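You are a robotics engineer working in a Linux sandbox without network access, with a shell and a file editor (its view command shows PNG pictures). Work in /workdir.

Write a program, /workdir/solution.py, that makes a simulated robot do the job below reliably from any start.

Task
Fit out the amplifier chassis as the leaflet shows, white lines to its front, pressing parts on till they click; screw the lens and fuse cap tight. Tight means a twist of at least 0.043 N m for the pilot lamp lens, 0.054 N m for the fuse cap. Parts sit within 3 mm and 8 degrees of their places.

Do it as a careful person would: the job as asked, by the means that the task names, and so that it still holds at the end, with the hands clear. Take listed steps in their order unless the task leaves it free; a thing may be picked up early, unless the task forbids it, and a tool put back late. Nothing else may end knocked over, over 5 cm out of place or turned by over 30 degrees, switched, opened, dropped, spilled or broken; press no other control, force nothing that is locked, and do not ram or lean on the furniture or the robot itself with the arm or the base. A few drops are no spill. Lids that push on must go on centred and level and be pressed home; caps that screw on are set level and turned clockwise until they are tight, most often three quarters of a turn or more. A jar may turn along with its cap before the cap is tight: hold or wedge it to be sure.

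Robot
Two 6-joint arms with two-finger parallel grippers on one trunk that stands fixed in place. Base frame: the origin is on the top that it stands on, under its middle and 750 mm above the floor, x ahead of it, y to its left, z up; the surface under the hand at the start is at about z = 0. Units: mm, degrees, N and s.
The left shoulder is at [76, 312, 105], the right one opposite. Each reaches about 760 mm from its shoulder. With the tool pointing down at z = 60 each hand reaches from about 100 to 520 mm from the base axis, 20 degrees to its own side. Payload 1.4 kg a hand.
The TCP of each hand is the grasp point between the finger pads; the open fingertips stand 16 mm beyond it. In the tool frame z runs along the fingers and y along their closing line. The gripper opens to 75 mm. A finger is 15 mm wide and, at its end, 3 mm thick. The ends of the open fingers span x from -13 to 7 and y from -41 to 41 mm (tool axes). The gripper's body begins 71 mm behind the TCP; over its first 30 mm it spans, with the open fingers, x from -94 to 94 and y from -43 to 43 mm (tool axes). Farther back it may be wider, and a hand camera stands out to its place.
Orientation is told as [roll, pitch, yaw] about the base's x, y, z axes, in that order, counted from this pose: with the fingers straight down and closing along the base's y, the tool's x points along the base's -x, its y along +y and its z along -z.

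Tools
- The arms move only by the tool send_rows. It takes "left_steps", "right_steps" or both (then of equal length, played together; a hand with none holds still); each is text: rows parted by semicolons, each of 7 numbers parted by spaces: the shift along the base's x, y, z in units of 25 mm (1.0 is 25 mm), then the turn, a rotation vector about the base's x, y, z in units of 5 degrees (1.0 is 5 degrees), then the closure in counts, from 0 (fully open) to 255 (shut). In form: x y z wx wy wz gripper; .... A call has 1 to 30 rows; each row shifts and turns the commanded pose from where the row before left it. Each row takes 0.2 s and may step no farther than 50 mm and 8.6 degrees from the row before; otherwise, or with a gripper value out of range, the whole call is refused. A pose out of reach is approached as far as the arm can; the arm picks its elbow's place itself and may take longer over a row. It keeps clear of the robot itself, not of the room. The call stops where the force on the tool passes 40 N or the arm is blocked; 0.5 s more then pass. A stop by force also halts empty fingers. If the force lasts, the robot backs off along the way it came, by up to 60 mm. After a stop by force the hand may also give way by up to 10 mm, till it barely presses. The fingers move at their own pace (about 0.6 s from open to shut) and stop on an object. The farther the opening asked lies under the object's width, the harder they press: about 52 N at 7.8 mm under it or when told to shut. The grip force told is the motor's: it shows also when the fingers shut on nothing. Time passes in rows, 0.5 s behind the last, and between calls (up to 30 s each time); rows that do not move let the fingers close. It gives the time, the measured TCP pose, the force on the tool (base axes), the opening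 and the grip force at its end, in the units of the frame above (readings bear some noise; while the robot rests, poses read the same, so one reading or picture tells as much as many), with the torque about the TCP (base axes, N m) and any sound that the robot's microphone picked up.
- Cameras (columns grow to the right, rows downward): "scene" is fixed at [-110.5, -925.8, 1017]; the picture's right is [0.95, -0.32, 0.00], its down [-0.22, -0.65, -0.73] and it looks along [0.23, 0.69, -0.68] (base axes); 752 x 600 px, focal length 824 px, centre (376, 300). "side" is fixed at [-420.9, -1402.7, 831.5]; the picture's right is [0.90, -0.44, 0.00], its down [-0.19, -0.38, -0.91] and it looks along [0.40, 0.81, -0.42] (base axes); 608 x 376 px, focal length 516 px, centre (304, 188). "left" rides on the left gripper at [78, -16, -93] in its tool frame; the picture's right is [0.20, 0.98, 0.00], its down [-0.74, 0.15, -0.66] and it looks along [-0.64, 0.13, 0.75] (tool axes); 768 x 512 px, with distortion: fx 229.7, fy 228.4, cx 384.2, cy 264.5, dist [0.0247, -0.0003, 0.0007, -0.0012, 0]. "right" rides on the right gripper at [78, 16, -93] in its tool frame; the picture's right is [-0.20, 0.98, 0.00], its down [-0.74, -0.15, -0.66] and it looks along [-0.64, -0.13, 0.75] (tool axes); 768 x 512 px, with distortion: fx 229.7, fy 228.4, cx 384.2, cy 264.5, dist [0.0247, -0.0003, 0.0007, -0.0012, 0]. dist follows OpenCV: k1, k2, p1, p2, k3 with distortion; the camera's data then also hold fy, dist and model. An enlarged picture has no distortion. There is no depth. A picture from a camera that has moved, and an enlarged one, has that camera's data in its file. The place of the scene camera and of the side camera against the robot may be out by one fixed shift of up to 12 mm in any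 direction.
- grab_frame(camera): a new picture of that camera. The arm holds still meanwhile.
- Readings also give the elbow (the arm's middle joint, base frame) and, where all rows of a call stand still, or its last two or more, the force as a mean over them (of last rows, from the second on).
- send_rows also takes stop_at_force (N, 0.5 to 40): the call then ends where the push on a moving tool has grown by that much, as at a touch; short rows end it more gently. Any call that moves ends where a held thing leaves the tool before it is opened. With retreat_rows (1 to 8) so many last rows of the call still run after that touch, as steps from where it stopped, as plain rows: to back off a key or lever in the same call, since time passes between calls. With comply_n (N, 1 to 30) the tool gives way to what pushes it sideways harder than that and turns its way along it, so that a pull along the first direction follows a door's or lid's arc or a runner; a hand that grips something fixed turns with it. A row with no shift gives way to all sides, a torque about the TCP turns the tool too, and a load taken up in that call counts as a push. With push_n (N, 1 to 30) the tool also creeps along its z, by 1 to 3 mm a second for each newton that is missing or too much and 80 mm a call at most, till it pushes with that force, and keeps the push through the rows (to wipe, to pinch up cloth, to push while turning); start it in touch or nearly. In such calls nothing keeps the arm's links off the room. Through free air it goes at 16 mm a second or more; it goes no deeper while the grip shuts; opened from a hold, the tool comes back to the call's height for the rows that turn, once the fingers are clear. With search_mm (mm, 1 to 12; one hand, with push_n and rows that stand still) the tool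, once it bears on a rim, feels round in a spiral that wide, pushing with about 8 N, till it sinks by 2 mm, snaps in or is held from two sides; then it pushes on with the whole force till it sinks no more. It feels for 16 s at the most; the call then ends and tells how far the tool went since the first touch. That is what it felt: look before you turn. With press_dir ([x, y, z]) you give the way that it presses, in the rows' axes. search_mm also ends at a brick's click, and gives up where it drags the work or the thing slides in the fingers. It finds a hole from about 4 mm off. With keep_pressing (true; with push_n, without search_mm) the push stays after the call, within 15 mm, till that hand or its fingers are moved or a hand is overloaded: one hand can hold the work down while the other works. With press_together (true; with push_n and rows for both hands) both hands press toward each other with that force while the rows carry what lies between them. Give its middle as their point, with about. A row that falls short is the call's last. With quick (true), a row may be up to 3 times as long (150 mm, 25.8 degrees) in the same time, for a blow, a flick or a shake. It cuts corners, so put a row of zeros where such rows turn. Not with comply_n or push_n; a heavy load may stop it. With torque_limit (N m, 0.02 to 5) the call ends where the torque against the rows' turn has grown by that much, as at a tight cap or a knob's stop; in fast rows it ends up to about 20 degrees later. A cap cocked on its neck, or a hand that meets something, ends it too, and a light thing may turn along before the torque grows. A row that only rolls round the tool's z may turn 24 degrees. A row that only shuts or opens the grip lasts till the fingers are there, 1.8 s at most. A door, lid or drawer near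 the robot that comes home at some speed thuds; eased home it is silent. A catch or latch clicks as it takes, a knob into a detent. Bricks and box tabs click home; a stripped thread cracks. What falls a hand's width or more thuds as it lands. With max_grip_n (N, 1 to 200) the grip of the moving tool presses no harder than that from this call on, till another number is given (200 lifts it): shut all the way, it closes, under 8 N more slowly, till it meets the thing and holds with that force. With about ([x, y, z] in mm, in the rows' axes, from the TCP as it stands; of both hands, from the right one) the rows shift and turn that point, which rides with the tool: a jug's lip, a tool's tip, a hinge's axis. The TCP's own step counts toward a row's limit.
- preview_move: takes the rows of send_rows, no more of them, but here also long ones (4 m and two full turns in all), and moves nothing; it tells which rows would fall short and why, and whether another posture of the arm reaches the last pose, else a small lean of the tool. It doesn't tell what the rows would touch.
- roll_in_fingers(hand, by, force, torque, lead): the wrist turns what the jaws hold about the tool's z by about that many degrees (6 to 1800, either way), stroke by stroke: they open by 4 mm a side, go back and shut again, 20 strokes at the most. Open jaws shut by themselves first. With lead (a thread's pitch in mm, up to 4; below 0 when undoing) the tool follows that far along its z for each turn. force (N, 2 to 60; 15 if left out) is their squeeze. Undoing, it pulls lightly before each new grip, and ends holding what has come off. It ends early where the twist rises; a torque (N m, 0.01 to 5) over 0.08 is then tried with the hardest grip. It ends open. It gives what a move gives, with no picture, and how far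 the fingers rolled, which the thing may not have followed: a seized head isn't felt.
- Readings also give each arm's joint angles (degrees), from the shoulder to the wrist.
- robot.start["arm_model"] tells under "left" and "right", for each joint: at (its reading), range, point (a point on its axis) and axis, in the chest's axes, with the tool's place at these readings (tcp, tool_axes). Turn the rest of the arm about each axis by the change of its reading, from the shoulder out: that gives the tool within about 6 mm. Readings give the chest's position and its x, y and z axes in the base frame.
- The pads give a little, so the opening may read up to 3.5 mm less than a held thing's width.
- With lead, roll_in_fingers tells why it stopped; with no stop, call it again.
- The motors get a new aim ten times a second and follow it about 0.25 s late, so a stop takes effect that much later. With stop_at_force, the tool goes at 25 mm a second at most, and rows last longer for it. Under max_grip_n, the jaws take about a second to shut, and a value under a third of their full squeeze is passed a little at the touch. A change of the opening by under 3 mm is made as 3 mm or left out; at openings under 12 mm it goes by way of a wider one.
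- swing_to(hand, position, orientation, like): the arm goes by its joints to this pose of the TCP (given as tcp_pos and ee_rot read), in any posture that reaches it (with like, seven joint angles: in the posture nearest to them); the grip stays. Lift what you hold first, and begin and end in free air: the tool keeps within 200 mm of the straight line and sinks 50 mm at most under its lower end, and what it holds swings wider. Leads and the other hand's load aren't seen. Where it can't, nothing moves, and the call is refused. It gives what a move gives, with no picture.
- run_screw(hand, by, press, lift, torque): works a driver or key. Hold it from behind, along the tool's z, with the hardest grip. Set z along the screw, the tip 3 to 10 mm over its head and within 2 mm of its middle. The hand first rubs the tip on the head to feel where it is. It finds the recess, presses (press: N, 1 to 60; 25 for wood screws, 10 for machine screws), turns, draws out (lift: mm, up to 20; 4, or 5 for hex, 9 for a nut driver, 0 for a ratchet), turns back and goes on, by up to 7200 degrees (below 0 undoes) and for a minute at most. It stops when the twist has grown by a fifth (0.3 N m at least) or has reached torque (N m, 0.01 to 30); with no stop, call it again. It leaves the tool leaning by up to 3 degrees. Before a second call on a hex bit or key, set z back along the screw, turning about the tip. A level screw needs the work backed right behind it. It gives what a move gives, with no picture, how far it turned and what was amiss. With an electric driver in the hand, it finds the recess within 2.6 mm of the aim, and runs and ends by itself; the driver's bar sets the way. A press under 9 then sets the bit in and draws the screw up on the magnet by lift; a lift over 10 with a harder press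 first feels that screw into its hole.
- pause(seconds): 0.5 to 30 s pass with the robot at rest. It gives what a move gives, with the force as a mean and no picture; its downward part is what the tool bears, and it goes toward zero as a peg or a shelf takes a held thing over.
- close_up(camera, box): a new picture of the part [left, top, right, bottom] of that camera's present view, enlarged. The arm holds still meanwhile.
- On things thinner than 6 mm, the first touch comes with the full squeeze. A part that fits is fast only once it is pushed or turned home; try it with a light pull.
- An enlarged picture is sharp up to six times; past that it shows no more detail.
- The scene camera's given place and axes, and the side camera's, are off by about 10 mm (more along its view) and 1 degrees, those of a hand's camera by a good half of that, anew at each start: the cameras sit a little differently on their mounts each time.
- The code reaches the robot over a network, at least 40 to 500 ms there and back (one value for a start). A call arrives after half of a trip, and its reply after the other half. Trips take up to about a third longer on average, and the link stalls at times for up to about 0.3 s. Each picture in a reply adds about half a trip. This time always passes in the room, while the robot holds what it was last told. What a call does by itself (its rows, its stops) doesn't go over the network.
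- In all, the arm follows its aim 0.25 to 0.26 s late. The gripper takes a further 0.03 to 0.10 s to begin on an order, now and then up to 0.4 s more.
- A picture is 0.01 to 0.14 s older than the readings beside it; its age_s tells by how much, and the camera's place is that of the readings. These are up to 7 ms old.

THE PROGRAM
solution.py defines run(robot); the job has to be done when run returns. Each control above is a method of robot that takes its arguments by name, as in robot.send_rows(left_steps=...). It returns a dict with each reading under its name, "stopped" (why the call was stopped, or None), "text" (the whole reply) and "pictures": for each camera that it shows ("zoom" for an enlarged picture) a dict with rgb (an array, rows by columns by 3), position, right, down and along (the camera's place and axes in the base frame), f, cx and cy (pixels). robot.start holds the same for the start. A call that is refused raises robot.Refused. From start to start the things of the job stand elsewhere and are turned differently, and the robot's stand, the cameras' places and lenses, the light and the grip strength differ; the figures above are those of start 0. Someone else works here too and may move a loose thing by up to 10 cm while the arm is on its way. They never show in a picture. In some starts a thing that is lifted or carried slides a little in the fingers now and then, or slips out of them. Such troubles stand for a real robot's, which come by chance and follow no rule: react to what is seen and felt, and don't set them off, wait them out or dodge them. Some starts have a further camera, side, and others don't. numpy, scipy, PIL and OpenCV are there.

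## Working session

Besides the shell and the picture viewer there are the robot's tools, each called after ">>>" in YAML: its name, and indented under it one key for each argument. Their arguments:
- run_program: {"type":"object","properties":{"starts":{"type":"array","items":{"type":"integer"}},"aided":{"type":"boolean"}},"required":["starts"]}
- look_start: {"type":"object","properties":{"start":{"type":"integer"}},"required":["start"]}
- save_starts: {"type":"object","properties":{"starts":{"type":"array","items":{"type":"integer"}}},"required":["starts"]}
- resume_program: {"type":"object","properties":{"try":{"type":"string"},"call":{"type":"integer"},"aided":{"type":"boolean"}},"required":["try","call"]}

Start 0 reads:
t: 0.0
left_tcp_pos: [256.8, 482.3, 119.2]
left_ee_rot: [0.6, -0.4, 0.0]
left_force: [-0.6, 0.1, 0.3]
left_moment: [0.04, 0.03, 0.0]
left_finger_gap: 75.1
left_gripper_force: 0.1
left_joint angles: [-37.0, 5.8, 0.0, 99.7, 73.7, 90.2, -37.0]
left_elbow: [97.1, 328.1, 368.0]
right_tcp_pos: [395.9, -297.1, 122.1]
right_ee_rot: [0.2, 2.1, 0.0]
right_force: [0.2, 0.2, -0.3]
right_moment: [0.01, -0.01, -0.01]
right_finger_gap: 75.1
right_gripper_force: 0.1
right_joint angles: [0.4, 26.3, 0.0, 73.1, 82.6, 89.8, 0.4]
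right_elbow: [196.9, -299.0, 342.1]
chest position: [0.1, 0.1, 105.1]
chest axes: [[1.0, 0.0, 0.0], [0.0, 1.0, 0.0], [0.0, 0.0, 1.0]]
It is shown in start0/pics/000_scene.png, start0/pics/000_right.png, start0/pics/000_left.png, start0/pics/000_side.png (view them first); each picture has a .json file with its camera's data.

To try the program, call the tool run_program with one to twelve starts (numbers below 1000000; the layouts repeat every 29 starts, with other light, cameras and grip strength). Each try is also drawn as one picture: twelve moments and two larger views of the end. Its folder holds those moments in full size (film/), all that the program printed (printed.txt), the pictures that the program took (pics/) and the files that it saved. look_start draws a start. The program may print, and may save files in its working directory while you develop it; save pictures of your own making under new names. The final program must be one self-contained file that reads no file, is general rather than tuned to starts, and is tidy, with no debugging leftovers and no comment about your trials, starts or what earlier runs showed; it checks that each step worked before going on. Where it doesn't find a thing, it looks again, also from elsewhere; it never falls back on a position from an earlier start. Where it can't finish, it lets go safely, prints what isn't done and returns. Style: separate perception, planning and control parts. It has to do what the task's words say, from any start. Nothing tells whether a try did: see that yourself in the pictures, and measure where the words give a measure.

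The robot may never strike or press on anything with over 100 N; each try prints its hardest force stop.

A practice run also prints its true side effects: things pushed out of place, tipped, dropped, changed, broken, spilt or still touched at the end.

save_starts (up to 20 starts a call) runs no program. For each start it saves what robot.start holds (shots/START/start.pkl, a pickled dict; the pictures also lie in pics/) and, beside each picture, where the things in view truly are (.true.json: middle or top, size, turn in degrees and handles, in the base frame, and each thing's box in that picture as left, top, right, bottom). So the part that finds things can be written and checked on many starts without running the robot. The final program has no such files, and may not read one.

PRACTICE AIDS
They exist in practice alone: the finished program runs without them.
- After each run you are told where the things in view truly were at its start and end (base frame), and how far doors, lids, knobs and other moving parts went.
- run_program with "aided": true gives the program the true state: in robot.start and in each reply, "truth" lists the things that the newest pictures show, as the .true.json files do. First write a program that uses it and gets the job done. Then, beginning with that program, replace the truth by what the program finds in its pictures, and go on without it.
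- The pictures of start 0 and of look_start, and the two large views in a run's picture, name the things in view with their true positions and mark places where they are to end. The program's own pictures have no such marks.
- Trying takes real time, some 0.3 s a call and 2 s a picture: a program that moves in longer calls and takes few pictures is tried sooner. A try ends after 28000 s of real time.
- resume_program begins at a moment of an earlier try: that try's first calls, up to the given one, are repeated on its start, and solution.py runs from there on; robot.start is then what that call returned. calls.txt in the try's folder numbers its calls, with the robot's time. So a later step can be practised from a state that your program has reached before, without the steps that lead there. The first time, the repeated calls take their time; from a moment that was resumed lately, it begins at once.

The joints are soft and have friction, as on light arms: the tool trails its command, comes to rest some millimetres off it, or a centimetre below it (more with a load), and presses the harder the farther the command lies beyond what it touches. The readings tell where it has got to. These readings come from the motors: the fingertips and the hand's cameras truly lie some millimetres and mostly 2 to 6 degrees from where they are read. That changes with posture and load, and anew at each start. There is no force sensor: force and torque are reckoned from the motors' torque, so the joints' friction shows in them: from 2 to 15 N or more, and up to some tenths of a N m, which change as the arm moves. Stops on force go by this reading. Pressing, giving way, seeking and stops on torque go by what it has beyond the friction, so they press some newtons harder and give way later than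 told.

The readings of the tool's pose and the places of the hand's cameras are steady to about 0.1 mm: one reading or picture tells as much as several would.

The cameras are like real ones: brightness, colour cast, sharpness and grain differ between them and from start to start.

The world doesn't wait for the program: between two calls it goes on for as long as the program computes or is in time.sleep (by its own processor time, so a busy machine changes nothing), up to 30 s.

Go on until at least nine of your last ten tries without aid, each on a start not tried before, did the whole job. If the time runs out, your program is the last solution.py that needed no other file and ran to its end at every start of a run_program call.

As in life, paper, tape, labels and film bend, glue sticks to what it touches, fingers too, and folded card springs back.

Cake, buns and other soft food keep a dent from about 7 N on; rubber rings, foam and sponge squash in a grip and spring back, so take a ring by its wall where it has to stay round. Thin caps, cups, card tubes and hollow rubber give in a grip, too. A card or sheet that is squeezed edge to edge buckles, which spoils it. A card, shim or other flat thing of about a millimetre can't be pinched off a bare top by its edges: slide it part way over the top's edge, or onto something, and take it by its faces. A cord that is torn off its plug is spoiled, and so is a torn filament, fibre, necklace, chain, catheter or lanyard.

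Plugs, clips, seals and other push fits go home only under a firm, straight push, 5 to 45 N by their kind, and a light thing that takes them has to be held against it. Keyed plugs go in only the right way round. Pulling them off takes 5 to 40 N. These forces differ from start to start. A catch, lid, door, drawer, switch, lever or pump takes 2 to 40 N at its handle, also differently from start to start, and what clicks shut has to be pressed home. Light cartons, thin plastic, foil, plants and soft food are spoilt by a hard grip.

```bash
cd /workdir; ls -laR . | head -60; for f in start0/pics/*.json; do echo $f; cat $f; echo; done; nproc; free -g; python3 -c "import numpy, scipy, cv2, PIL; print(numpy.__version__, scipy.__version__, cv2.__version__, PIL.__version__)"
```

```text
.:
total 16
drwxr-xr-x  4 agent agent 4096 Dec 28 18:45 .
drwxr-xr-x 22 root  root  4096 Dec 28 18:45 ..
drwxr-xr-x  2 agent agent 4096 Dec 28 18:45 pics
drwxr-xr-x  3 agent agent 4096 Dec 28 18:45 start0

./pics:
total 8
drwxr-xr-x 2 agent agent 4096 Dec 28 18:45 .
drwxr-xr-x 4 agent agent 4096 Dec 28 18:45 ..

./start0:
total 12
drwxr-xr-x 3 agent agent 4096 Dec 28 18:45 .
drwxr-xr-x 4 agent agent 4096 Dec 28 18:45 ..
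drwxr-xr-x 2 agent agent 4096 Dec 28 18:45 pics

./start0/pics:
total 2176
drwxr-xr-x 2 agent agent   4096 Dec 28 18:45 .
drwxr-xr-x 3 agent agent   4096 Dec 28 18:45 ..
-rw-r--r-- 1 agent agent    274 Jan  1  1970 000_left.json
-rw-r--r-- 1 agent agent 549976 Jan  1  1970 000_left.png
-rw-r--r-- 1 agent agent    276 Jan  1  1970 000_right.json
-rw-r--r-- 1 agent agent 518804 Jan  1  1970 000_right.png
-rw-r--r-- 1 agent agent    198 Jan  1  1970 000_scene.json
-rw-r--r-- 1 agent agent 727098 Jan  1  1970 000_scene.png
-rw-r--r-- 1 agent agent    198 Jan  1  1970 000_side.json
-rw-r--r-- 1 agent agent 399106 Jan  1  1970 000_side.png
start0/pics/000_left.json
{"position": [177.7, 465.0, 211.0], "right": [-0.2023, 0.9792, 0.0089], "down": [0.7334, 0.1455, 0.6639], "along": [0.6489, 0.1409, -0.7477], "f": 229.7, "cx": 384.2, "cy": 264.5, "fy": 228.4, "dist": [0.0247, -0.0003, 0.0007, -0.0012, 0], "model": "radial", "age_s": 0.126}
start0/pics/000_right.json
{"position": [321.3, -280.9, 218.7], "right": [0.2043, 0.9789, -0.0043], "down": [0.7617, -0.1562, 0.6289], "along": [0.615, -0.1317, -0.7775], "f": 229.7, "cx": 384.2, "cy": 264.5, "fy": 228.4, "dist": [0.0247, -0.0003, 0.0007, -0.0012, 0], "model": "radial", "age_s": 0.108}
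start0/pics/000_scene.json
{"position": [-110.5, -925.8, 1017.0], "right": [0.9477, -0.3193, 0.0], "down": [-0.2178, -0.6465, -0.7311], "along": [0.2334, 0.6928, -0.6823], "f": 824.2, "cx": 376.0, "cy": 300.0, "age_s": 0.095}
start0/pics/000_side.json
{"position": [-420.9, -1402.7, 831.5], "right": [0.8979, -0.4401, 0.0], "down": [-0.1852, -0.3778, -0.9072], "along": [0.3993, 0.8146, -0.4208], "f": 516.5, "cx": 304.0, "cy": 188.0, "age_s": 0.107}
2
               total        used        free      shared  buff/cache   available
Mem:               3           0           3           0           0           3
Swap:              0           0           0
2.3.5 1.16.1 4.12.0 12.3.0
```

View /workdir/start0/pics/000_scene.png

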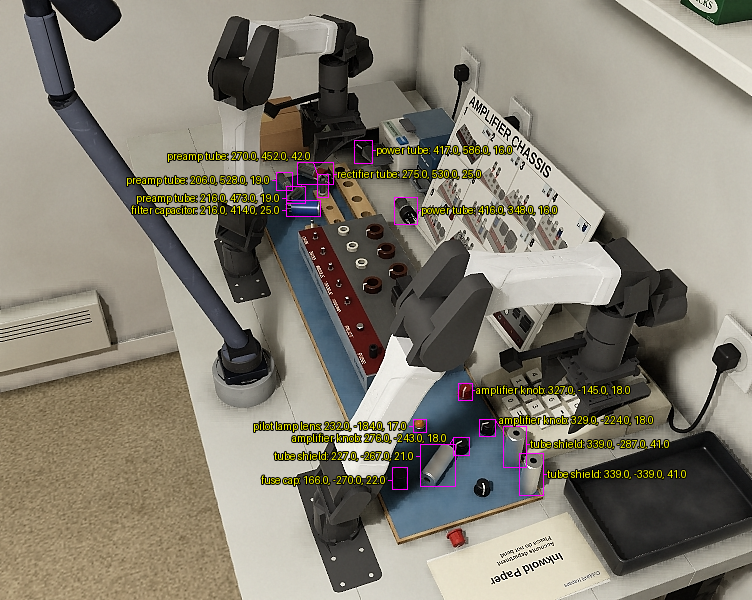

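View /workdir/start0/pics/000_right.png

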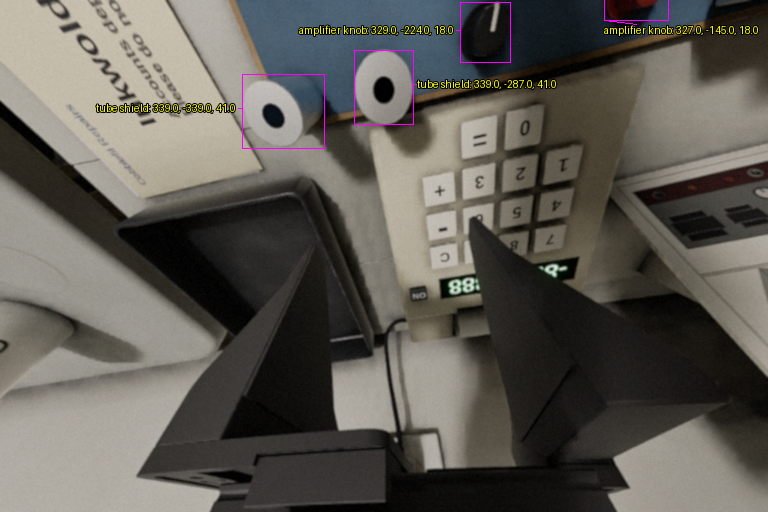

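View /workdir/start0/pics/000_left.png

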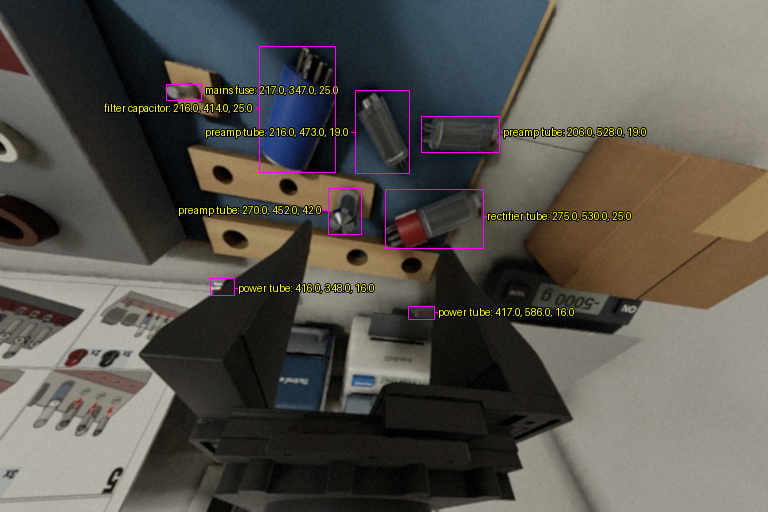

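View /workdir/start0/pics/000_side.png

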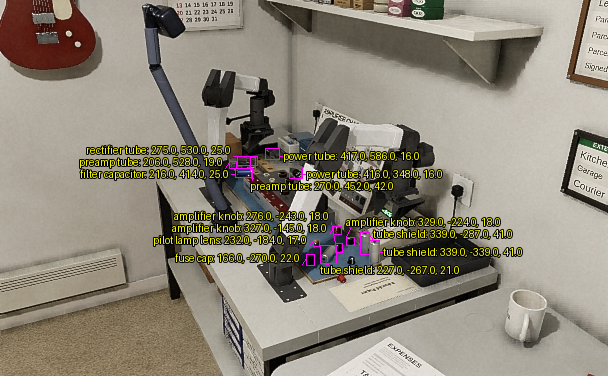

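>>> save_starts:
  starts: [0,1,2,3,4,5,6,7,8,9,10,11,12,13,14]

```text
shots/0: start.pkl, pics/000_scene.true.json, pics/000_right.true.json, pics/000_left.true.json, pics/000_side.true.json
shots/1: start.pkl, pics/000_scene.true.json, pics/000_right.true.json, pics/000_left.true.json, pics/000_side.true.json
shots/2: start.pkl, pics/000_scene.true.json, pics/000_right.true.json, pics/000_left.true.json, pics/000_side.true.json
shots/3: start.pkl, pics/000_scene.true.json, pics/000_right.true.json, pics/000_left.true.json, pics/000_side.true.json
shots/4: start.pkl, pics/000_scene.true.json, pics/000_right.true.json, pics/000_left.true.json, pics/000_side.true.json
shots/5: start.pkl, pics/000_scene.true.json, pics/000_right.true.json, pics/000_left.true.json, pics/000_side.true.json
shots/6: start.pkl, pics/000_scene.true.json, pics/000_right.true.json, pics/000_left.true.json, pics/000_side.true.json
shots/7: start.pkl, pics/000_scene.true.json, pics/000_right.true.json, pics/000_left.true.json, pics/000_side.true.json
shots/8: start.pkl, pics/000_scene.true.json, pics/000_right.true.json, pics/000_left.true.json, pics/000_side.true.json
shots/9: start.pkl, pics/000_scene.true.json, pics/000_right.true.json, pics/000_left.true.json, pics/000_side.true.json
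shots/10: start.pkl, pics/000_scene.true.json, pics/000_right.true.json, pics/000_left.true.json, pics/000_side.true.json
shots/11: start.pkl, pics/000_scene.true.json, pics/000_right.true.json, pics/000_left.true.json, pics/000_side.true.json
shots/12: start.pkl, pics/000_scene.true.json, pics/000_right.true.json, pics/000_left.true.json, pics/000_side.true.json
shots/13: start.pkl, pics/000_scene.true.json, pics/000_right.true.json, pics/000_left.true.json, pics/000_side.true.json
shots/14: start.pkl, pics/000_scene.true.json, pics/000_right.true.json, pics/000_left.true.json, pics/000_side.true.json
```

```bash
cd /workdir; ls -R shots | head -40; cat shots/0/pics/*scene*.true.json | head -c 6000
```

```text
shots:
0
1
10
11
12
13
14
2
3
4
5
6
7
8
9

shots/0:
pics
start.pkl

shots/0/pics:
000_left.json
000_left.png
000_left.true.json
000_right.json
000_right.png
000_right.true.json
000_scene.json
000_scene.png
000_scene.true.json
000_side.json
000_side.png
000_side.true.json

shots/1:
pics
start.pkl

shots/1/pics:
{"time_s": 0.0, "things": [{"name": "mains fuse", "centre": [217.0, 347.0, 25.0], "size": [6.0, 6.0, 32.0], "yaw": -90.0, "tilt": 0, "foot_top_z": [9.0, 41.0]}, {"name": "power tube", "centre": [416.0, 348.0, 16.0], "size": [32.0, 32.0, 77.0], "yaw": -5.0, "tilt": 93, "foot_top_z": [-9.0, 40.0], "box": [394, 197, 417, 224]}, {"name": "power tube", "centre": [417.0, 586.0, 16.0], "size": [32.0, 32.0, 77.0], "yaw": -165.0, "tilt": 93, "foot_top_z": [-9.0, 40.0], "box": [354, 140, 372, 163]}, {"name": "rectifier tube", "centre": [275.0, 530.0, 25.0], "size": [32.0, 32.0, 87.0], "yaw": 125.0, "tilt": 92, "foot_top_z": [7.0, 42.0], "box": [297, 162, 333, 184]}, {"name": "filter capacitor", "centre": [216.0, 414.0, 25.0], "size": [32.0, 32.0, 68.0], "yaw": 41.0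, "tilt": 90, "foot_top_z": [9.0, 41.0], "box": [286, 200, 320, 216]}, {"name": "preamp tube", "centre": [270.0, 452.0, 42.0], "size": [20.0, 20.0, 56.0], "yaw": -90.0, "tilt": 0, "foot_top_z": [14.0, 70.0], "box": [317, 174, 328, 197]}, {"name": "preamp tube", "centre": [206.0, 528.0, 19.0], "size": [20.0, 20.0, 56.0], "yaw": -173.0, "tilt": 90, "foot_top_z": [9.0, 29.0], "box": [276, 172, 292, 190]}, {"name": "preamp tube", "centre": [216.0, 473.0, 19.0], "size": [20.0, 20.0, 56.0], "yaw": -31.0, "tilt": 90, "foot_top_z": [9.0, 29.0], "box": [286, 186, 305, 203]}, {"name": "tube shield", "centre": [227.0, -267.0, 21.0], "size": [26.0, 25.0, 63.0], "yaw": -52.0, "tilt": 90, "foot_top_z": [9.0, 34.0], "box": [420, 444, 455, 486]}, {"name": "tube shield", "centre": [339.0, -287.0, 41.0], "size": [26.0, 25.0, 63.0], "yaw": -90.0, "tilt": 0, "foot_top_z": [9.0, 72.0], "box": [503, 426, 526, 467]}, {"name": "tube shield", "centre": [339.0, -339.0, 41.0], "size": [26.0, 25.0, 63.0], "yaw": -90.0, "tilt": 0, "foot_top_z": [9.0, 72.0], "box": [519, 453, 543, 495]}, {"name": "fuse cap", "centre": [166.0, -270.0, 22.0], "size": [21.0, 21.0, 25.0], "yaw": 172.0, "tilt": 0, "foot_top_z": [9.0, 34.0], "box": [392, 467, 407, 489]}, {"name": "pilot lamp lens", "centre": [232.0, -184.0, 17.0], "size": [19.0, 18.0, 15.0], "yaw": 0.0, "tilt": 0, "foot_top_z": [9.0, 24.0], "box": [413, 419, 426, 432]}, {"name": "amplifier knob", "centre": [327.0, -145.0, 18.0], "size": [24.0, 23.0, 18.0], "yaw": -45.0, "tilt": 0, "foot_top_z": [9.0, 27.0], "box": [458, 383, 472, 400]}, {"name": "amplifier knob", "centre": [329.0, -224.0, 18.0], "size": [24.0, 23.0, 18.0], "yaw": -97.0, "tilt": 0, "foot_top_z": [9.0, 27.0], "box": [479, 419, 495, 436]}, {"name": "amplifier knob", "centre": [276.0, -243.0,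 18.0], "size": [24.0, 23.0, 18.0], "yaw": -80.0, "tilt": 0, "foot_top_z": [9.0, 27.0], "box": [453, 437, 469, 455]}]}
```

>>> save_starts:
  starts: [15,16,17,18,19,20,21,22,23,24,25,26,27,28]

```text
shots/15: start.pkl, pics/000_scene.true.json, pics/000_right.true.json, pics/000_left.true.json, pics/000_side.true.json
shots/16: start.pkl, pics/000_scene.true.json, pics/000_right.true.json, pics/000_left.true.json, pics/000_side.true.json
shots/17: start.pkl, pics/000_scene.true.json, pics/000_right.true.json, pics/000_left.true.json, pics/000_side.true.json
shots/18: start.pkl, pics/000_scene.true.json, pics/000_right.true.json, pics/000_left.true.json, pics/000_side.true.json
shots/19: start.pkl, pics/000_scene.true.json, pics/000_right.true.json, pics/000_left.true.json, pics/000_side.true.json
shots/20: start.pkl, pics/000_scene.true.json, pics/000_right.true.json, pics/000_left.true.json, pics/000_side.true.json
shots/21: start.pkl, pics/000_scene.true.json, pics/000_right.true.json, pics/000_left.true.json, pics/000_side.true.json
shots/22: start.pkl, pics/000_scene.true.json, pics/000_right.true.json, pics/000_left.true.json, pics/000_side.true.json
shots/23: start.pkl, pics/000_scene.true.json, pics/000_right.true.json, pics/000_left.true.json, pics/000_side.true.json
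shots/24: start.pkl, pics/000_scene.true.json, pics/000_right.true.json, pics/000_left.true.json, pics/000_side.true.json
shots/25: start.pkl, pics/000_scene.true.json, pics/000_right.true.json, pics/000_left.true.json, pics/000_side.true.json
shots/26: start.pkl, pics/000_scene.true.json, pics/000_right.true.json, pics/000_left.true.json, pics/000_side.true.json
shots/27: start.pkl, pics/000_scene.true.json, pics/000_right.true.json, pics/000_left.true.json, pics/000_side.true.json
shots/28: start.pkl, pics/000_scene.true.json, pics/000_right.true.json, pics/000_left.true.json, pics/000_side.true.json
```

```bash
cd /workdir; python3 -c "
import pickle,json
s=pickle.load(open('shots/0/start.pkl','rb'))
for k,v in s.items():
    if k=='pictures':
        for c,p in v.items(): print(c,{a:(b.shape if hasattr(b,'shape') else b) for a,b in p.items()})
    else: print(k,repr(v))
"
python3 - <<'E'
import json,glob
for s in range(0,6):
    seen={}
    for f in glob.glob(f'/workdir/shots/{s}/pics/*.true.json'):
        d=json.load(open(f))
        for t in d['things']:
            seen[(t['name'],tuple(t['centre']))]=t
    print('---',s, list(d.keys()))
    for k in sorted(seen):
        t=seen[k]; print({a:b for a,b in t.items() if a!='box'})
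E
```

```text
stopped None
text 't: 0.0\nleft_tcp_pos: [256.8, 482.3, 119.2]\nleft_ee_rot: [0.6, -0.4, 0.0]\nleft_force: [-0.6, 0.1, 0.3]\nleft_moment: [0.04, 0.03, 0.0]\nleft_finger_gap: 75.1\nleft_gripper_force: 0.1\nleft_joint angles: [-37.0, 5.8, 0.0, 99.7, 73.7, 90.2, -37.0]\nleft_elbow: [97.1, 328.1, 368.0]\nright_tcp_pos: [395.9, -297.1, 122.1]\nright_ee_rot: [0.2, 2.1, 0.0]\nright_force: [0.2, 0.2, -0.3]\nright_moment: [0.01, -0.01, -0.01]\nright_finger_gap: 75.1\nright_gripper_force: 0.1\nright_joint angles: [0.4, 26.3, 0.0, 73.1, 82.6, 89.8, 0.4]\nright_elbow: [196.9, -299.0, 342.1]\nchest position: [0.1, 0.1, 105.1]\nchest axes: [[1.0, 0.0, 0.0], [0.0, 1.0, 0.0], [0.0, 0.0, 1.0]]'
t 0.0
left_tcp_pos [256.8, 482.3, 119.2]
left_ee_rot [0.6, -0.4, 0.0]
left_force [-0.6, 0.1, 0.3]
left_moment [0.04, 0.03, 0.0]
left_finger_gap 75.1
left_gripper_force 0.1
left_joint angles [-37.0, 5.8, 0.0, 99.7, 73.7, 90.2, -37.0]
left_elbow [97.1, 328.1, 368.0]
right_tcp_pos [395.9, -297.1, 122.1]
right_ee_rot [0.2, 2.1, 0.0]
right_force [0.2, 0.2, -0.3]
right_moment [0.01, -0.01, -0.01]
right_finger_gap 75.1
right_gripper_force 0.1
right_joint angles [0.4, 26.3, 0.0, 73.1, 82.6, 89.8, 0.4]
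right_elbow [196.9, -299.0, 342.1]
chest position [0.1, 0.1, 105.1]
chest axes [[1.0, 0.0, 0.0], [0.0, 1.0, 0.0], [0.0, 0.0, 1.0]]
scene {'position': (3,), 'right': (3,), 'down': (3,), 'along': (3,), 'f': 824.2, 'cx': 376.0, 'cy': 300.0, 'age_s': 0.095, 'rgb': (600, 752, 3)}
right {'position': (3,), 'right': (3,), 'down': (3,), 'along': (3,), 'f': 229.7, 'cx': 384.2, 'cy': 264.5, 'fy': 228.4, 'dist': (5,), 'model': 'radial', 'age_s': 0.108, 'rgb': (512, 768, 3)}
left {'position': (3,), 'right': (3,), 'down': (3,), 'along': (3,), 'f': 229.7, 'cx': 384.2, 'cy': 264.5, 'fy': 228.4, 'dist': (5,), 'model': 'radial', 'age_s': 0.126, 'rgb': (512, 768, 3)}
side {'position': (3,), 'right': (3,), 'down': (3,), 'along': (3,), 'f': 516.5, 'cx': 304.0, 'cy': 188.0, 'age_s': 0.107, 'rgb': (376, 608, 3)}
arm_model {'left': {'at': [-36.98, 5.84, 0.0, 99.73, 73.7, 90.22, -36.95], 'range': [[-148.0, 173.0], [-88.0, 118.0], [0.0, 0.0], [2.0, 175.0], [-88.0, 88.0], [2.0, 178.0], [-118.0, 118.0]], 'point': [[60.0, 300.0, -40.9], [76.0, 312.0, 0.0], [76.0, 312.0, 0.0], [97.5, 328.2, 262.7], [298.9, 479.9, 254.7], [331.1, 504.2, 181.2], [299.9, 480.8, 145.4]], 'axis': [[0.0, 0.0, -1.0], [-0.6016, 0.7988, 0.0], [0.0, 0.0, 0.0], [-0.6016, 0.7988, 0.0], [-0.6016, 0.7988, 0.0], [0.7987, 0.6016, 0.0126], [-0.0077, -0.0107, 0.9999]], 'slides': [False, False, False, False, False, False, False], 'tcp': [256.9, 482.2, 14.0], 'tool_axes': [[-1.0, -0.0005, -0.0077], [-0.0006, 0.9999, 0.0107], [0.0077, 0.0107, -0.9999]]}, 'right': {'at': [0.36, 26.33, 0.0, 73.12, 82.61, 89.81, 0.37], 'range': [[-148.0, 173.0], [-88.0, 118.0], [0.0, 0.0], [2.0, 175.0], [-88.0, 88.0], [2.0, 178.0], [-118.0, 118.0]], 'point': [[60.0, -300.0, -40.9], [80.0, -299.8, 0.0], [80.0, -299.8, 0.0], [197.1, -299.1, 236.6], [448.6, -297.5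, 255.6], [485.4, -297.3, 180.2], [444.7, -297.5, 146.4]], 'axis': [[0.0, 0.0, 1.0], [-0.0063, 1.0, 0.0], [0.0, 0.0, 0.0], [-0.0063, 1.0, 0.0], [-0.0063, 1.0, 0.0], [-0.9993, -0.0062, 0.036], [-0.0361, 0.0031, -0.9993]], 'slides': [False, False, False, False, False, False, False], 'tcp': [396.0, -297.1, 17.0], 'tool_axes': [[-0.9994, 0.0003, 0.0361], [0.0004, 1.0, 0.0031], [-0.0361, 0.0031, -0.9993]]}}
--- 0 ['time_s', 'things']
{'name': 'amplifier knob', 'centre': [276.0, -243.0, 18.0], 'size': [24.0, 23.0, 18.0], 'yaw': -80.0, 'tilt': 0, 'foot_top_z': [9.0, 27.0]}
{'name': 'amplifier knob', 'centre': [327.0, -145.0, 18.0], 'size': [24.0, 23.0, 18.0], 'yaw': -45.0, 'tilt': 0, 'foot_top_z': [9.0, 27.0]}
{'name': 'amplifier knob', 'centre': [329.0, -224.0, 18.0], 'size': [24.0, 23.0, 18.0], 'yaw': -97.0, 'tilt': 0, 'foot_top_z': [9.0, 27.0]}
{'name': 'filter capacitor', 'centre': [216.0, 414.0, 25.0], 'size': [32.0, 32.0, 68.0], 'yaw': 41.0, 'tilt': 90, 'foot_top_z': [9.0, 41.0]}
{'name': 'fuse cap', 'centre': [166.0, -270.0, 22.0], 'size': [21.0, 21.0, 25.0], 'yaw': 172.0, 'tilt': 0, 'foot_top_z': [9.0, 34.0]}
{'name': 'mains fuse', 'centre': [217.0, 347.0, 25.0], 'size': [6.0, 6.0, 32.0], 'yaw': -90.0, 'tilt': 0, 'foot_top_z': [9.0, 41.0]}
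{'name': 'pilot lamp lens', 'centre': [232.0, -184.0, 17.0], 'size': [19.0, 18.0, 15.0], 'yaw': 0.0, 'tilt': 0, 'foot_top_z': [9.0, 24.0]}
{'name': 'power tube', 'centre': [416.0, 348.0, 16.0], 'size': [32.0, 32.0, 77.0], 'yaw': -5.0, 'tilt': 93, 'foot_top_z': [-9.0, 40.0]}
{'name': 'power tube', 'centre': [417.0, 586.0, 16.0], 'size': [32.0, 32.0, 77.0], 'yaw': -165.0, 'tilt': 93, 'foot_top_z': [-9.0, 40.0]}
{'name': 'preamp tube', 'centre': [206.0, 528.0, 19.0], 'size': [20.0, 20.0, 56.0], 'yaw': -173.0, 'tilt': 90, 'foot_top_z': [9.0, 29.0]}
{'name': 'preamp tube', 'centre': [216.0, 473.0, 19.0], 'size': [20.0, 20.0, 56.0], 'yaw': -31.0, 'tilt': 90, 'foot_top_z': [9.0, 29.0]}
{'name': 'preamp tube', 'centre': [270.0, 452.0, 42.0], 'size': [20.0, 20.0, 56.0], 'yaw': -90.0, 'tilt': 0, 'foot_top_z': [14.0, 70.0]}
{'name': 'rectifier tube', 'centre': [275.0, 530.0, 25.0], 'size': [32.0, 32.0, 87.0], 'yaw': 125.0, 'tilt': 92, 'foot_top_z': [7.0, 42.0]}
{'name': 'tube shield', 'centre': [227.0, -267.0, 21.0], 'size': [26.0, 25.0, 63.0], 'yaw': -52.0, 'tilt': 90, 'foot_top_z': [9.0, 34.0]}
{'name': 'tube shield', 'centre': [339.0, -339.0, 41.0], 'size': [26.0, 25.0, 63.0], 'yaw': -90.0, 'tilt': 0, 'foot_top_z': [9.0, 72.0]}
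{'name': 'tube shield', 'centre': [339.0, -287.0, 41.0], 'size': [26.0, 25.0, 63.0], 'yaw': -90.0, 'tilt': 0, 'foot_top_z': [9.0, 72.0]}
--- 1 ['time_s', 'things']
{'name': 'amplifier knob', 'centre': [224.0, -108.0, 18.0], 'size': [24.0, 23.0, 18.0], 'yaw': 91.0, 'tilt': 0, 'foot_top_z': [9.0, 27.0]}
{'name': 'amplifier knob', 'centre': [258.0, -193.0, 18.0], 'size': [24.0, 23.0, 18.0], 'yaw': 93.0, 'tilt': 0, 'foot_top_z': [9.0, 27.0]}
{'name': 'amplifier knob', 'centre': [265.0, -71.0, 18.0], 'size': [24.0, 23.0, 18.0], 'yaw': -28.0, 'tilt': 0, 'foot_top_z': [9.0, 27.0]}
{'name': 'filter capacitor', 'centre': [277.0, 728.0, 16.0], 'size': [32.0, 32.0, 68.0], 'yaw': -87.0, 'tilt': 90, 'foot_top_z': [-6.0, 38.0]}
{'name': 'fuse cap', 'centre': [211.0, -68.0, 22.0], 'size': [21.0, 21.0, 25.0], 'yaw': -177.0, 'tilt': 0, 'foot_top_z': [9.0, 34.0]}
{'name': 'mains fuse', 'centre': [217.0, 447.0, 25.0], 'size': [6.0, 6.0, 32.0], 'yaw': -90.0, 'tilt': 0, 'foot_top_z': [9.0, 41.0]}
{'name': 'pilot lamp lens', 'centre': [339.0, -84.0, 17.0], 'size': [19.0, 18.0, 15.0], 'yaw': -90.0, 'tilt': 0, 'foot_top_z': [9.0, 24.0]}
{'name': 'power tube', 'centre': [295.0, 509.0, 49.0], 'size': [32.0, 32.0, 77.0], 'yaw': -126.0, 'tilt': 6, 'foot_top_z': [8.0, 90.0]}
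{'name': 'power tube', 'centre': [331.0, 451.0, 51.0], 'size': [32.0, 32.0, 77.0], 'yaw': -120.0, 'tilt': 0, 'foot_top_z': [12.0, 89.0]}
{'name': 'preamp tube', 'centre': [196.0, 553.0, 19.0], 'size': [20.0, 20.0, 56.0], 'yaw': -146.0, 'tilt': 90, 'foot_top_z': [5.0, 34.0]}
{'name': 'preamp tube', 'centre': [221.0, 623.0, 19.0], 'size': [20.0, 20.0, 56.0], 'yaw': 156.0, 'tilt': 90, 'foot_top_z': [7.0, 31.0]}
{'name': 'preamp tube', 'centre': [355.0, 695.0, 10.0], 'size': [20.0, 20.0, 56.0], 'yaw': 80.0, 'tilt': 90, 'foot_top_z': [-4.0, 24.0]}
{'name': 'rectifier tube', 'centre': [288.0, 590.0, 53.0], 'size': [32.0, 32.0, 87.0], 'yaw': 134.0, 'tilt': 0, 'foot_top_z': [9.0, 96.0]}
{'name': 'tube shield', 'centre': [168.0, -179.0, 21.0], 'size': [26.0, 25.0, 63.0], 'yaw': -9.0, 'tilt': 90, 'foot_top_z': [9.0, 34.0]}
{'name': 'tube shield', 'centre': [280.0, -143.0, 21.0], 'size': [26.0, 25.0, 63.0], 'yaw': -95.0, 'tilt': 90, 'foot_top_z': [9.0, 34.0]}
{'name': 'tube shield', 'centre': [334.0, -151.0, 21.0], 'size': [26.0, 25.0, 63.0], 'yaw': -172.0, 'tilt': 90, 'foot_top_z': [9.0, 34.0]}
--- 2 ['time_s', 'things']
{'name': 'amplifier knob', 'centre': [257.0, -197.0, 18.0], 'size': [24.0, 23.0, 18.0], 'yaw': -62.0, 'tilt': 0, 'foot_top_z': [9.0, 27.0]}
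{'name': 'amplifier knob', 'centre': [276.0, -243.0, 18.0], 'size': [24.0, 23.0, 18.0], 'yaw': -80.0, 'tilt': 0, 'foot_top_z': [9.0, 27.0]}
{'name': 'amplifier knob', 'centre': [276.0, -147.0, 18.0], 'size': [24.0, 23.0, 18.0], 'yaw': -70.0, 'tilt': 0, 'foot_top_z': [9.0, 27.0]}
{'name': 'filter capacitor', 'centre': [331.0, 409.0, 46.0], 'size': [32.0, 32.0, 68.0], 'yaw': -110.0, 'tilt': 0, 'foot_top_z': [12.0, 80.0]}
{'name': 'fuse cap', 'centre': [193.0, -134.0, 22.0], 'size': [21.0, 21.0, 25.0], 'yaw': -48.0, 'tilt': 0, 'foot_top_z': [9.0, 34.0]}
{'name': 'mains fuse', 'centre': [217.0, 347.0, 25.0], 'size': [6.0, 6.0, 32.0], 'yaw': -90.0, 'tilt': 0, 'foot_top_z': [9.0, 41.0]}
{'name': 'pilot lamp lens', 'centre': [339.0, -184.0, 17.0], 'size': [19.0, 18.0, 15.0], 'yaw': -90.0, 'tilt': 0, 'foot_top_z': [9.0, 24.0]}
{'name': 'power tube', 'centre': [296.0, 342.0, 49.0], 'size': [32.0, 32.0, 77.0], 'yaw': 168.0, 'tilt': 6, 'foot_top_z': [9.0, 89.0]}
{'name': 'power tube', 'centre': [331.0, 467.0, 51.0], 'size': [32.0, 32.0, 77.0], 'yaw': -65.0, 'tilt': 0, 'foot_top_z': [12.0, 89.0]}
{'name': 'preamp tube', 'centre': [208.0, 496.0, 19.0], 'size': [20.0, 20.0, 56.0], 'yaw': 61.0, 'tilt': 90, 'foot_top_z': [9.0, 30.0]}
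{'name': 'preamp tube', 'centre': [229.0, 548.0, 19.0], 'size': [20.0, 20.0, 56.0], 'yaw': -21.0, 'tilt': 90, 'foot_top_z': [7.0, 31.0]}
{'name': 'preamp tube', 'centre': [271.0, 538.0, 19.0], 'size': [20.0, 20.0, 56.0], 'yaw': -115.0, 'tilt': 90, 'foot_top_z': [5.0, 34.0]}
{'name': 'rectifier tube', 'centre': [228.0, 401.0, 24.0], 'size': [32.0, 32.0, 87.0], 'yaw': -39.0, 'tilt': 92, 'foot_top_z': [5.0, 44.0]}
{'name': 'tube shield', 'centre': [206.0, -186.0, 21.0], 'size': [26.0, 25.0, 63.0], 'yaw': 169.0, 'tilt': 90, 'foot_top_z': [9.0, 34.0]}
{'name': 'tube shield', 'centre': [231.0, -280.0, 21.0], 'size': [26.0, 25.0, 63.0], 'yaw': -165.0, 'tilt': 90, 'foot_top_z': [9.0, 34.0]}
{'name': 'tube shield', 'centre': [339.0, -235.0, 41.0], 'size': [26.0, 25.0, 63.0], 'yaw': -90.0, 'tilt': 0, 'foot_top_z': [9.0, 72.0]}
--- 3 ['time_s', 'things']
{'name': 'amplifier knob', 'centre': [231.0, -88.0, 18.0], 'size': [24.0, 23.0, 18.0], 'yaw': 48.0, 'tilt': 0, 'foot_top_z': [9.0, 27.0]}
{'name': 'amplifier knob', 'centre': [276.0, -143.0, 18.0], 'size': [24.0, 23.0, 18.0], 'yaw': -80.0, 'tilt': 0, 'foot_top_z': [9.0, 27.0]}
{'name': 'amplifier knob', 'centre': [282.0, -73.0, 18.0], 'size': [24.0, 23.0, 18.0], 'yaw': 143.0, 'tilt': 0, 'foot_top_z': [9.0, 27.0]}
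{'name': 'filter capacitor', 'centre': [220.0, 614.0, 25.0], 'size': [32.0, 32.0, 68.0], 'yaw': 141.0, 'tilt': 90, 'foot_top_z': [4.0, 46.0]}
{'name': 'fuse cap', 'centre': [184.0, -27.0, 22.0], 'size': [21.0, 21.0, 25.0], 'yaw': 23.0, 'tilt': 0, 'foot_top_z': [9.0, 34.0]}
{'name': 'mains fuse', 'centre': [216.0, 446.0, 25.0], 'size': [6.0, 6.0, 32.0], 'yaw': -93.0, 'tilt': 8, 'foot_top_z': [9.0, 42.0]}
{'name': 'pilot lamp lens', 'centre': [321.0, -41.0, 17.0], 'size': [19.0, 18.0, 15.0], 'yaw': 91.0, 'tilt': 0, 'foot_top_z': [9.0, 24.0]}
{'name': 'power tube', 'centre': [331.0, 451.0, 51.0], 'size': [32.0, 32.0, 77.0], 'yaw': -120.0, 'tilt': 0, 'foot_top_z': [12.0, 89.0]}
{'name': 'power tube', 'centre': [388.0, 678.0, 16.0], 'size': [32.0, 32.0, 77.0], 'yaw': 38.0, 'tilt': 93, 'foot_top_z': [-7.0, 38.0]}
{'name': 'preamp tube', 'centre': [225.0, 496.0, 19.0], 'size': [20.0, 20.0, 56.0], 'yaw': 86.0, 'tilt': 90, 'foot_top_z': [5.0, 33.0]}
{'name': 'preamp tube', 'centre': [282.0, 601.0, 19.0], 'size': [20.0, 20.0, 56.0], 'yaw': -131.0, 'tilt': 90, 'foot_top_z': [5.0, 34.0]}
{'name': 'preamp tube', 'centre': [299.0, 645.0, 19.0], 'size': [20.0, 20.0, 56.0], 'yaw': 168.0, 'tilt': 90, 'foot_top_z': [7.0, 31.0]}
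{'name': 'rectifier tube', 'centre': [211.0, 551.0, 25.0], 'size': [32.0, 32.0, 87.0], 'yaw': 125.0, 'tilt': 92, 'foot_top_z': [1.0, 48.0]}
{'name': 'tube shield', 'centre': [219.0, -156.0, 21.0], 'size': [26.0, 25.0, 63.0], 'yaw': -75.0, 'tilt': 90, 'foot_top_z': [9.0, 34.0]}
{'name': 'tube shield', 'centre': [339.0, -187.0, 41.0], 'size': [26.0, 25.0, 63.0], 'yaw': -90.0, 'tilt': 0, 'foot_top_z': [9.0, 72.0]}
{'name': 'tube shield', 'centre': [351.0, -260.0, 21.0], 'size': [26.0, 25.0, 63.0], 'yaw': -169.0, 'tilt': 90, 'foot_top_z': [9.0, 34.0]}
--- 4 ['time_s', 'things']
{'name': 'amplifier knob', 'centre': [231.0, -42.0, 18.0], 'size': [24.0, 23.0, 18.0], 'yaw': 150.0, 'tilt': 0, 'foot_top_z': [9.0, 27.0]}
{'name': 'amplifier knob', 'centre': [239.0, -201.0, 18.0], 'size': [24.0, 23.0, 18.0], 'yaw': 78.0, 'tilt': 0, 'foot_top_z': [9.0, 27.0]}
{'name': 'amplifier knob', 'centre': [276.0, -143.0, 18.0], 'size': [24.0, 23.0, 18.0], 'yaw': -80.0, 'tilt': 0, 'foot_top_z': [9.0, 27.0]}
{'name': 'amplifier knob', 'centre': [276.0, -95.0, 18.0], 'size': [24.0, 23.0, 18.0], 'yaw': -125.0, 'tilt': 0, 'foot_top_z': [9.0, 27.0]}
{'name': 'filter capacitor', 'centre': [331.0, 509.0, 46.0], 'size': [32.0, 32.0, 68.0], 'yaw': -110.0, 'tilt': 0, 'foot_top_z': [12.0, 80.0]}
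{'name': 'fuse cap', 'centre': [348.0, -235.0, 22.0], 'size': [21.0, 21.0, 25.0], 'yaw': 16.0, 'tilt': 0, 'foot_top_z': [9.0, 34.0]}
{'name': 'pilot lamp lens', 'centre': [312.0, -29.0, 17.0], 'size': [19.0, 18.0, 15.0], 'yaw': -22.0, 'tilt': 0, 'foot_top_z': [9.0, 24.0]}
{'name': 'power tube', 'centre': [276.0, 634.0, 24.0], 'size': [32.0, 32.0, 77.0], 'yaw': 122.0, 'tilt': 93, 'foot_top_z': [4.0, 45.0]}
{'name': 'power tube', 'centre': [331.0, 451.0, 51.0], 'size': [32.0, 32.0, 77.0], 'yaw': -120.0, 'tilt': 0, 'foot_top_z': [12.0, 89.0]}
{'name': 'preamp tube', 'centre': [209.0, 539.0, 19.0], 'size': [20.0, 20.0, 56.0], 'yaw': 18.0, 'tilt': 90, 'foot_top_z': [5.0, 34.0]}
{'name': 'preamp tube', 'centre': [230.0, 588.0, 19.0], 'size': [20.0, 20.0, 56.0], 'yaw': -89.0, 'tilt': 90, 'foot_top_z': [7.0, 31.0]}
{'name': 'preamp tube', 'centre': [333.0, 679.0, 10.0], 'size': [20.0, 20.0, 56.0], 'yaw': 114.0, 'tilt': 90, 'foot_top_z': [-2.0, 22.0]}
{'name': 'rectifier tube', 'centre': [210.0, 726.0, 16.0], 'size': [32.0, 32.0, 87.0], 'yaw': -83.0, 'tilt': 92, 'foot_top_z': [-6.0, 37.0]}
{'name': 'tube shield', 'centre': [215.0, -110.0, 21.0], 'size': [26.0, 25.0, 63.0], 'yaw': -35.0, 'tilt': 90, 'foot_top_z': [9.0, 34.0]}
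{'name': 'tube shield', 'centre': [305.0, -186.0, 21.0], 'size': [26.0, 25.0, 63.0], 'yaw': 151.0, 'tilt': 90, 'foot_top_z': [9.0, 34.0]}
{'name': 'tube shield', 'centre': [339.0, -135.0, 41.0], 'size': [26.0, 25.0, 63.0], 'yaw': -90.0, 'tilt': 0, 'foot_top_z': [9.0, 72.0]}
--- 5 ['time_s', 'things']
{'name': 'amplifier knob', 'centre': [222.0, -89.0, 18.0], 'size': [24.0, 23.0, 18.0], 'yaw': -125.0, 'tilt': 0, 'foot_top_z': [9.0, 27.0]}
{'name': 'amplifier knob', 'centre': [257.0, -192.0, 18.0], 'size': [24.0, 23.0, 18.0], 'yaw': 58.0, 'tilt': 0, 'foot_top_z': [9.0, 27.0]}
{'name': 'amplifier knob', 'centre': [276.0, -143.0, 18.0], 'size': [24.0, 23.0, 18.0], 'yaw': -80.0, 'tilt': 0, 'foot_top_z': [9.0, 27.0]}
{'name': 'amplifier knob', 'centre': [333.0, -81.0, 18.0], 'size': [24.0, 23.0, 18.0], 'yaw': 85.0, 'tilt': 0, 'foot_top_z': [9.0, 27.0]}
{'name': 'filter capacitor', 'centre': [428.0, 552.0, 16.0], 'size': [32.0, 32.0, 68.0], 'yaw': 178.0, 'tilt': 90, 'foot_top_z': [-6.0, 38.0]}
{'name': 'fuse cap', 'centre': [138.0, 93.0, 22.0], 'size': [21.0, 21.0, 25.0], 'yaw': -142.0, 'tilt': 0, 'foot_top_z': [9.0, 34.0]}
{'name': 'pilot lamp lens', 'centre': [325.0, -29.0, 17.0], 'size': [19.0, 18.0, 15.0], 'yaw': -62.0, 'tilt': 0, 'foot_top_z': [9.0, 24.0]}
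{'name': 'power tube', 'centre': [283.0, 622.0, 24.0], 'size': [32.0, 32.0, 77.0], 'yaw': -143.0, 'tilt': 93, 'foot_top_z': [4.0, 45.0]}
{'name': 'power tube', 'centre': [296.0, 441.0, 49.0], 'size': [32.0, 32.0, 77.0], 'yaw': -17.0, 'tilt': 6, 'foot_top_z': [9.0, 89.0]}
{'name': 'preamp tube', 'centre': [203.0, 527.0, 19.0], 'size': [20.0, 20.0, 56.0], 'yaw': -116.0, 'tilt': 90, 'foot_top_z': [5.0, 34.0]}
{'name': 'preamp tube', 'centre': [221.0, 646.0, 19.0], 'size': [20.0, 20.0, 56.0], 'yaw': 118.0, 'tilt': 90, 'foot_top_z': [8.0, 30.0]}
{'name': 'preamp tube', 'centre': [241.0, 595.0, 19.0], 'size': [20.0, 20.0, 56.0], 'yaw': -19.0, 'tilt': 90, 'foot_top_z': [5.0, 34.0]}
{'name': 'rectifier tube', 'centre': [420.0, 685.0, 15.0], 'size': [32.0, 32.0, 87.0], 'yaw': -165.0, 'tilt': 92, 'foot_top_z': [-5.0, 36.0]}
{'name': 'tube shield', 'centre': [152.0, -195.0, 21.0], 'size': [26.0, 25.0, 63.0], 'yaw': -59.0, 'tilt': 90, 'foot_top_z': [9.0, 34.0]}
{'name': 'tube shield', 'centre': [327.0, -195.0, 21.0], 'size': [26.0, 25.0, 63.0], 'yaw': -6.0, 'tilt': 90, 'foot_top_z': [9.0, 34.0]}
{'name': 'tube shield', 'centre': [339.0, -135.0, 41.0], 'size': [26.0, 25.0, 63.0], 'yaw': -90.0, 'tilt': 0, 'foot_top_z': [9.0, 72.0]}
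```

```bash
cd /workdir; mkdir -p dev v; cat > dev/mont.py <<'E'
import sys, cv2, numpy as np
def mont(files, out, cols=3, scale=1.0, crop=None, labels=None):
    ims=[]
    for i,f in enumerate(files):
        im=cv2.imread(f) if isinstance(f,str) else f
        if crop: im=im[crop[1]:crop[3],crop[0]:crop[2]]
        im=cv2.resize(im,None,fx=scale,fy=scale,interpolation=cv2.INTER_CUBIC if scale>1 else cv2.INTER_AREA)
        lab = labels[i] if labels else (f[-30:] if isinstance(f,str) else str(i))
        cv2.putText(im,lab,(4,14),cv2.FONT_HERSHEY_SIMPLEX,0.45,(0,255,255),1)
        ims.append(im)
    h=max(i.shape[0] for i in ims); w=max(i.shape[1] for i in ims)
    rows=(len(ims)+cols-1)//cols
    M=np.zeros((rows*h,cols*w,3),np.uint8)
    for k,im in enumerate(ims):
        M[(k//cols)*h:(k//cols)*h+im.shape[0],(k%cols)*w:(k%cols)*w+im.shape[1]]=im
    cv2.imwrite(out,M)
if __name__=='__main__':
    mont(sys.argv[4:],sys.argv[1],int(sys.argv[2]),float(sys.argv[3]))
E
python3 dev/mont.py v/m1.png 3 0.85 shots/{1,2,3,4,5,6}/pics/000_scene.png
cat > solution.py <<'E'
def run(robot):
    r=robot.close_up(camera="scene", box=[410,80,620,360])
    print(r['text'])
    r=robot.close_up(camera="scene", box=[280,200,440,400])
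    print({k:(v if k!='rgb' else v.shape) for k,v in r['pictures']['zoom'].items()})
    r=robot.close_up(camera="scene", box=[260,130,430,250])
    r=robot.close_up(camera="scene", box=[380,360,560,560])
    print(robot.start.get('truth'))
    print(dir(robot))
E
```

```text
(no output)
```

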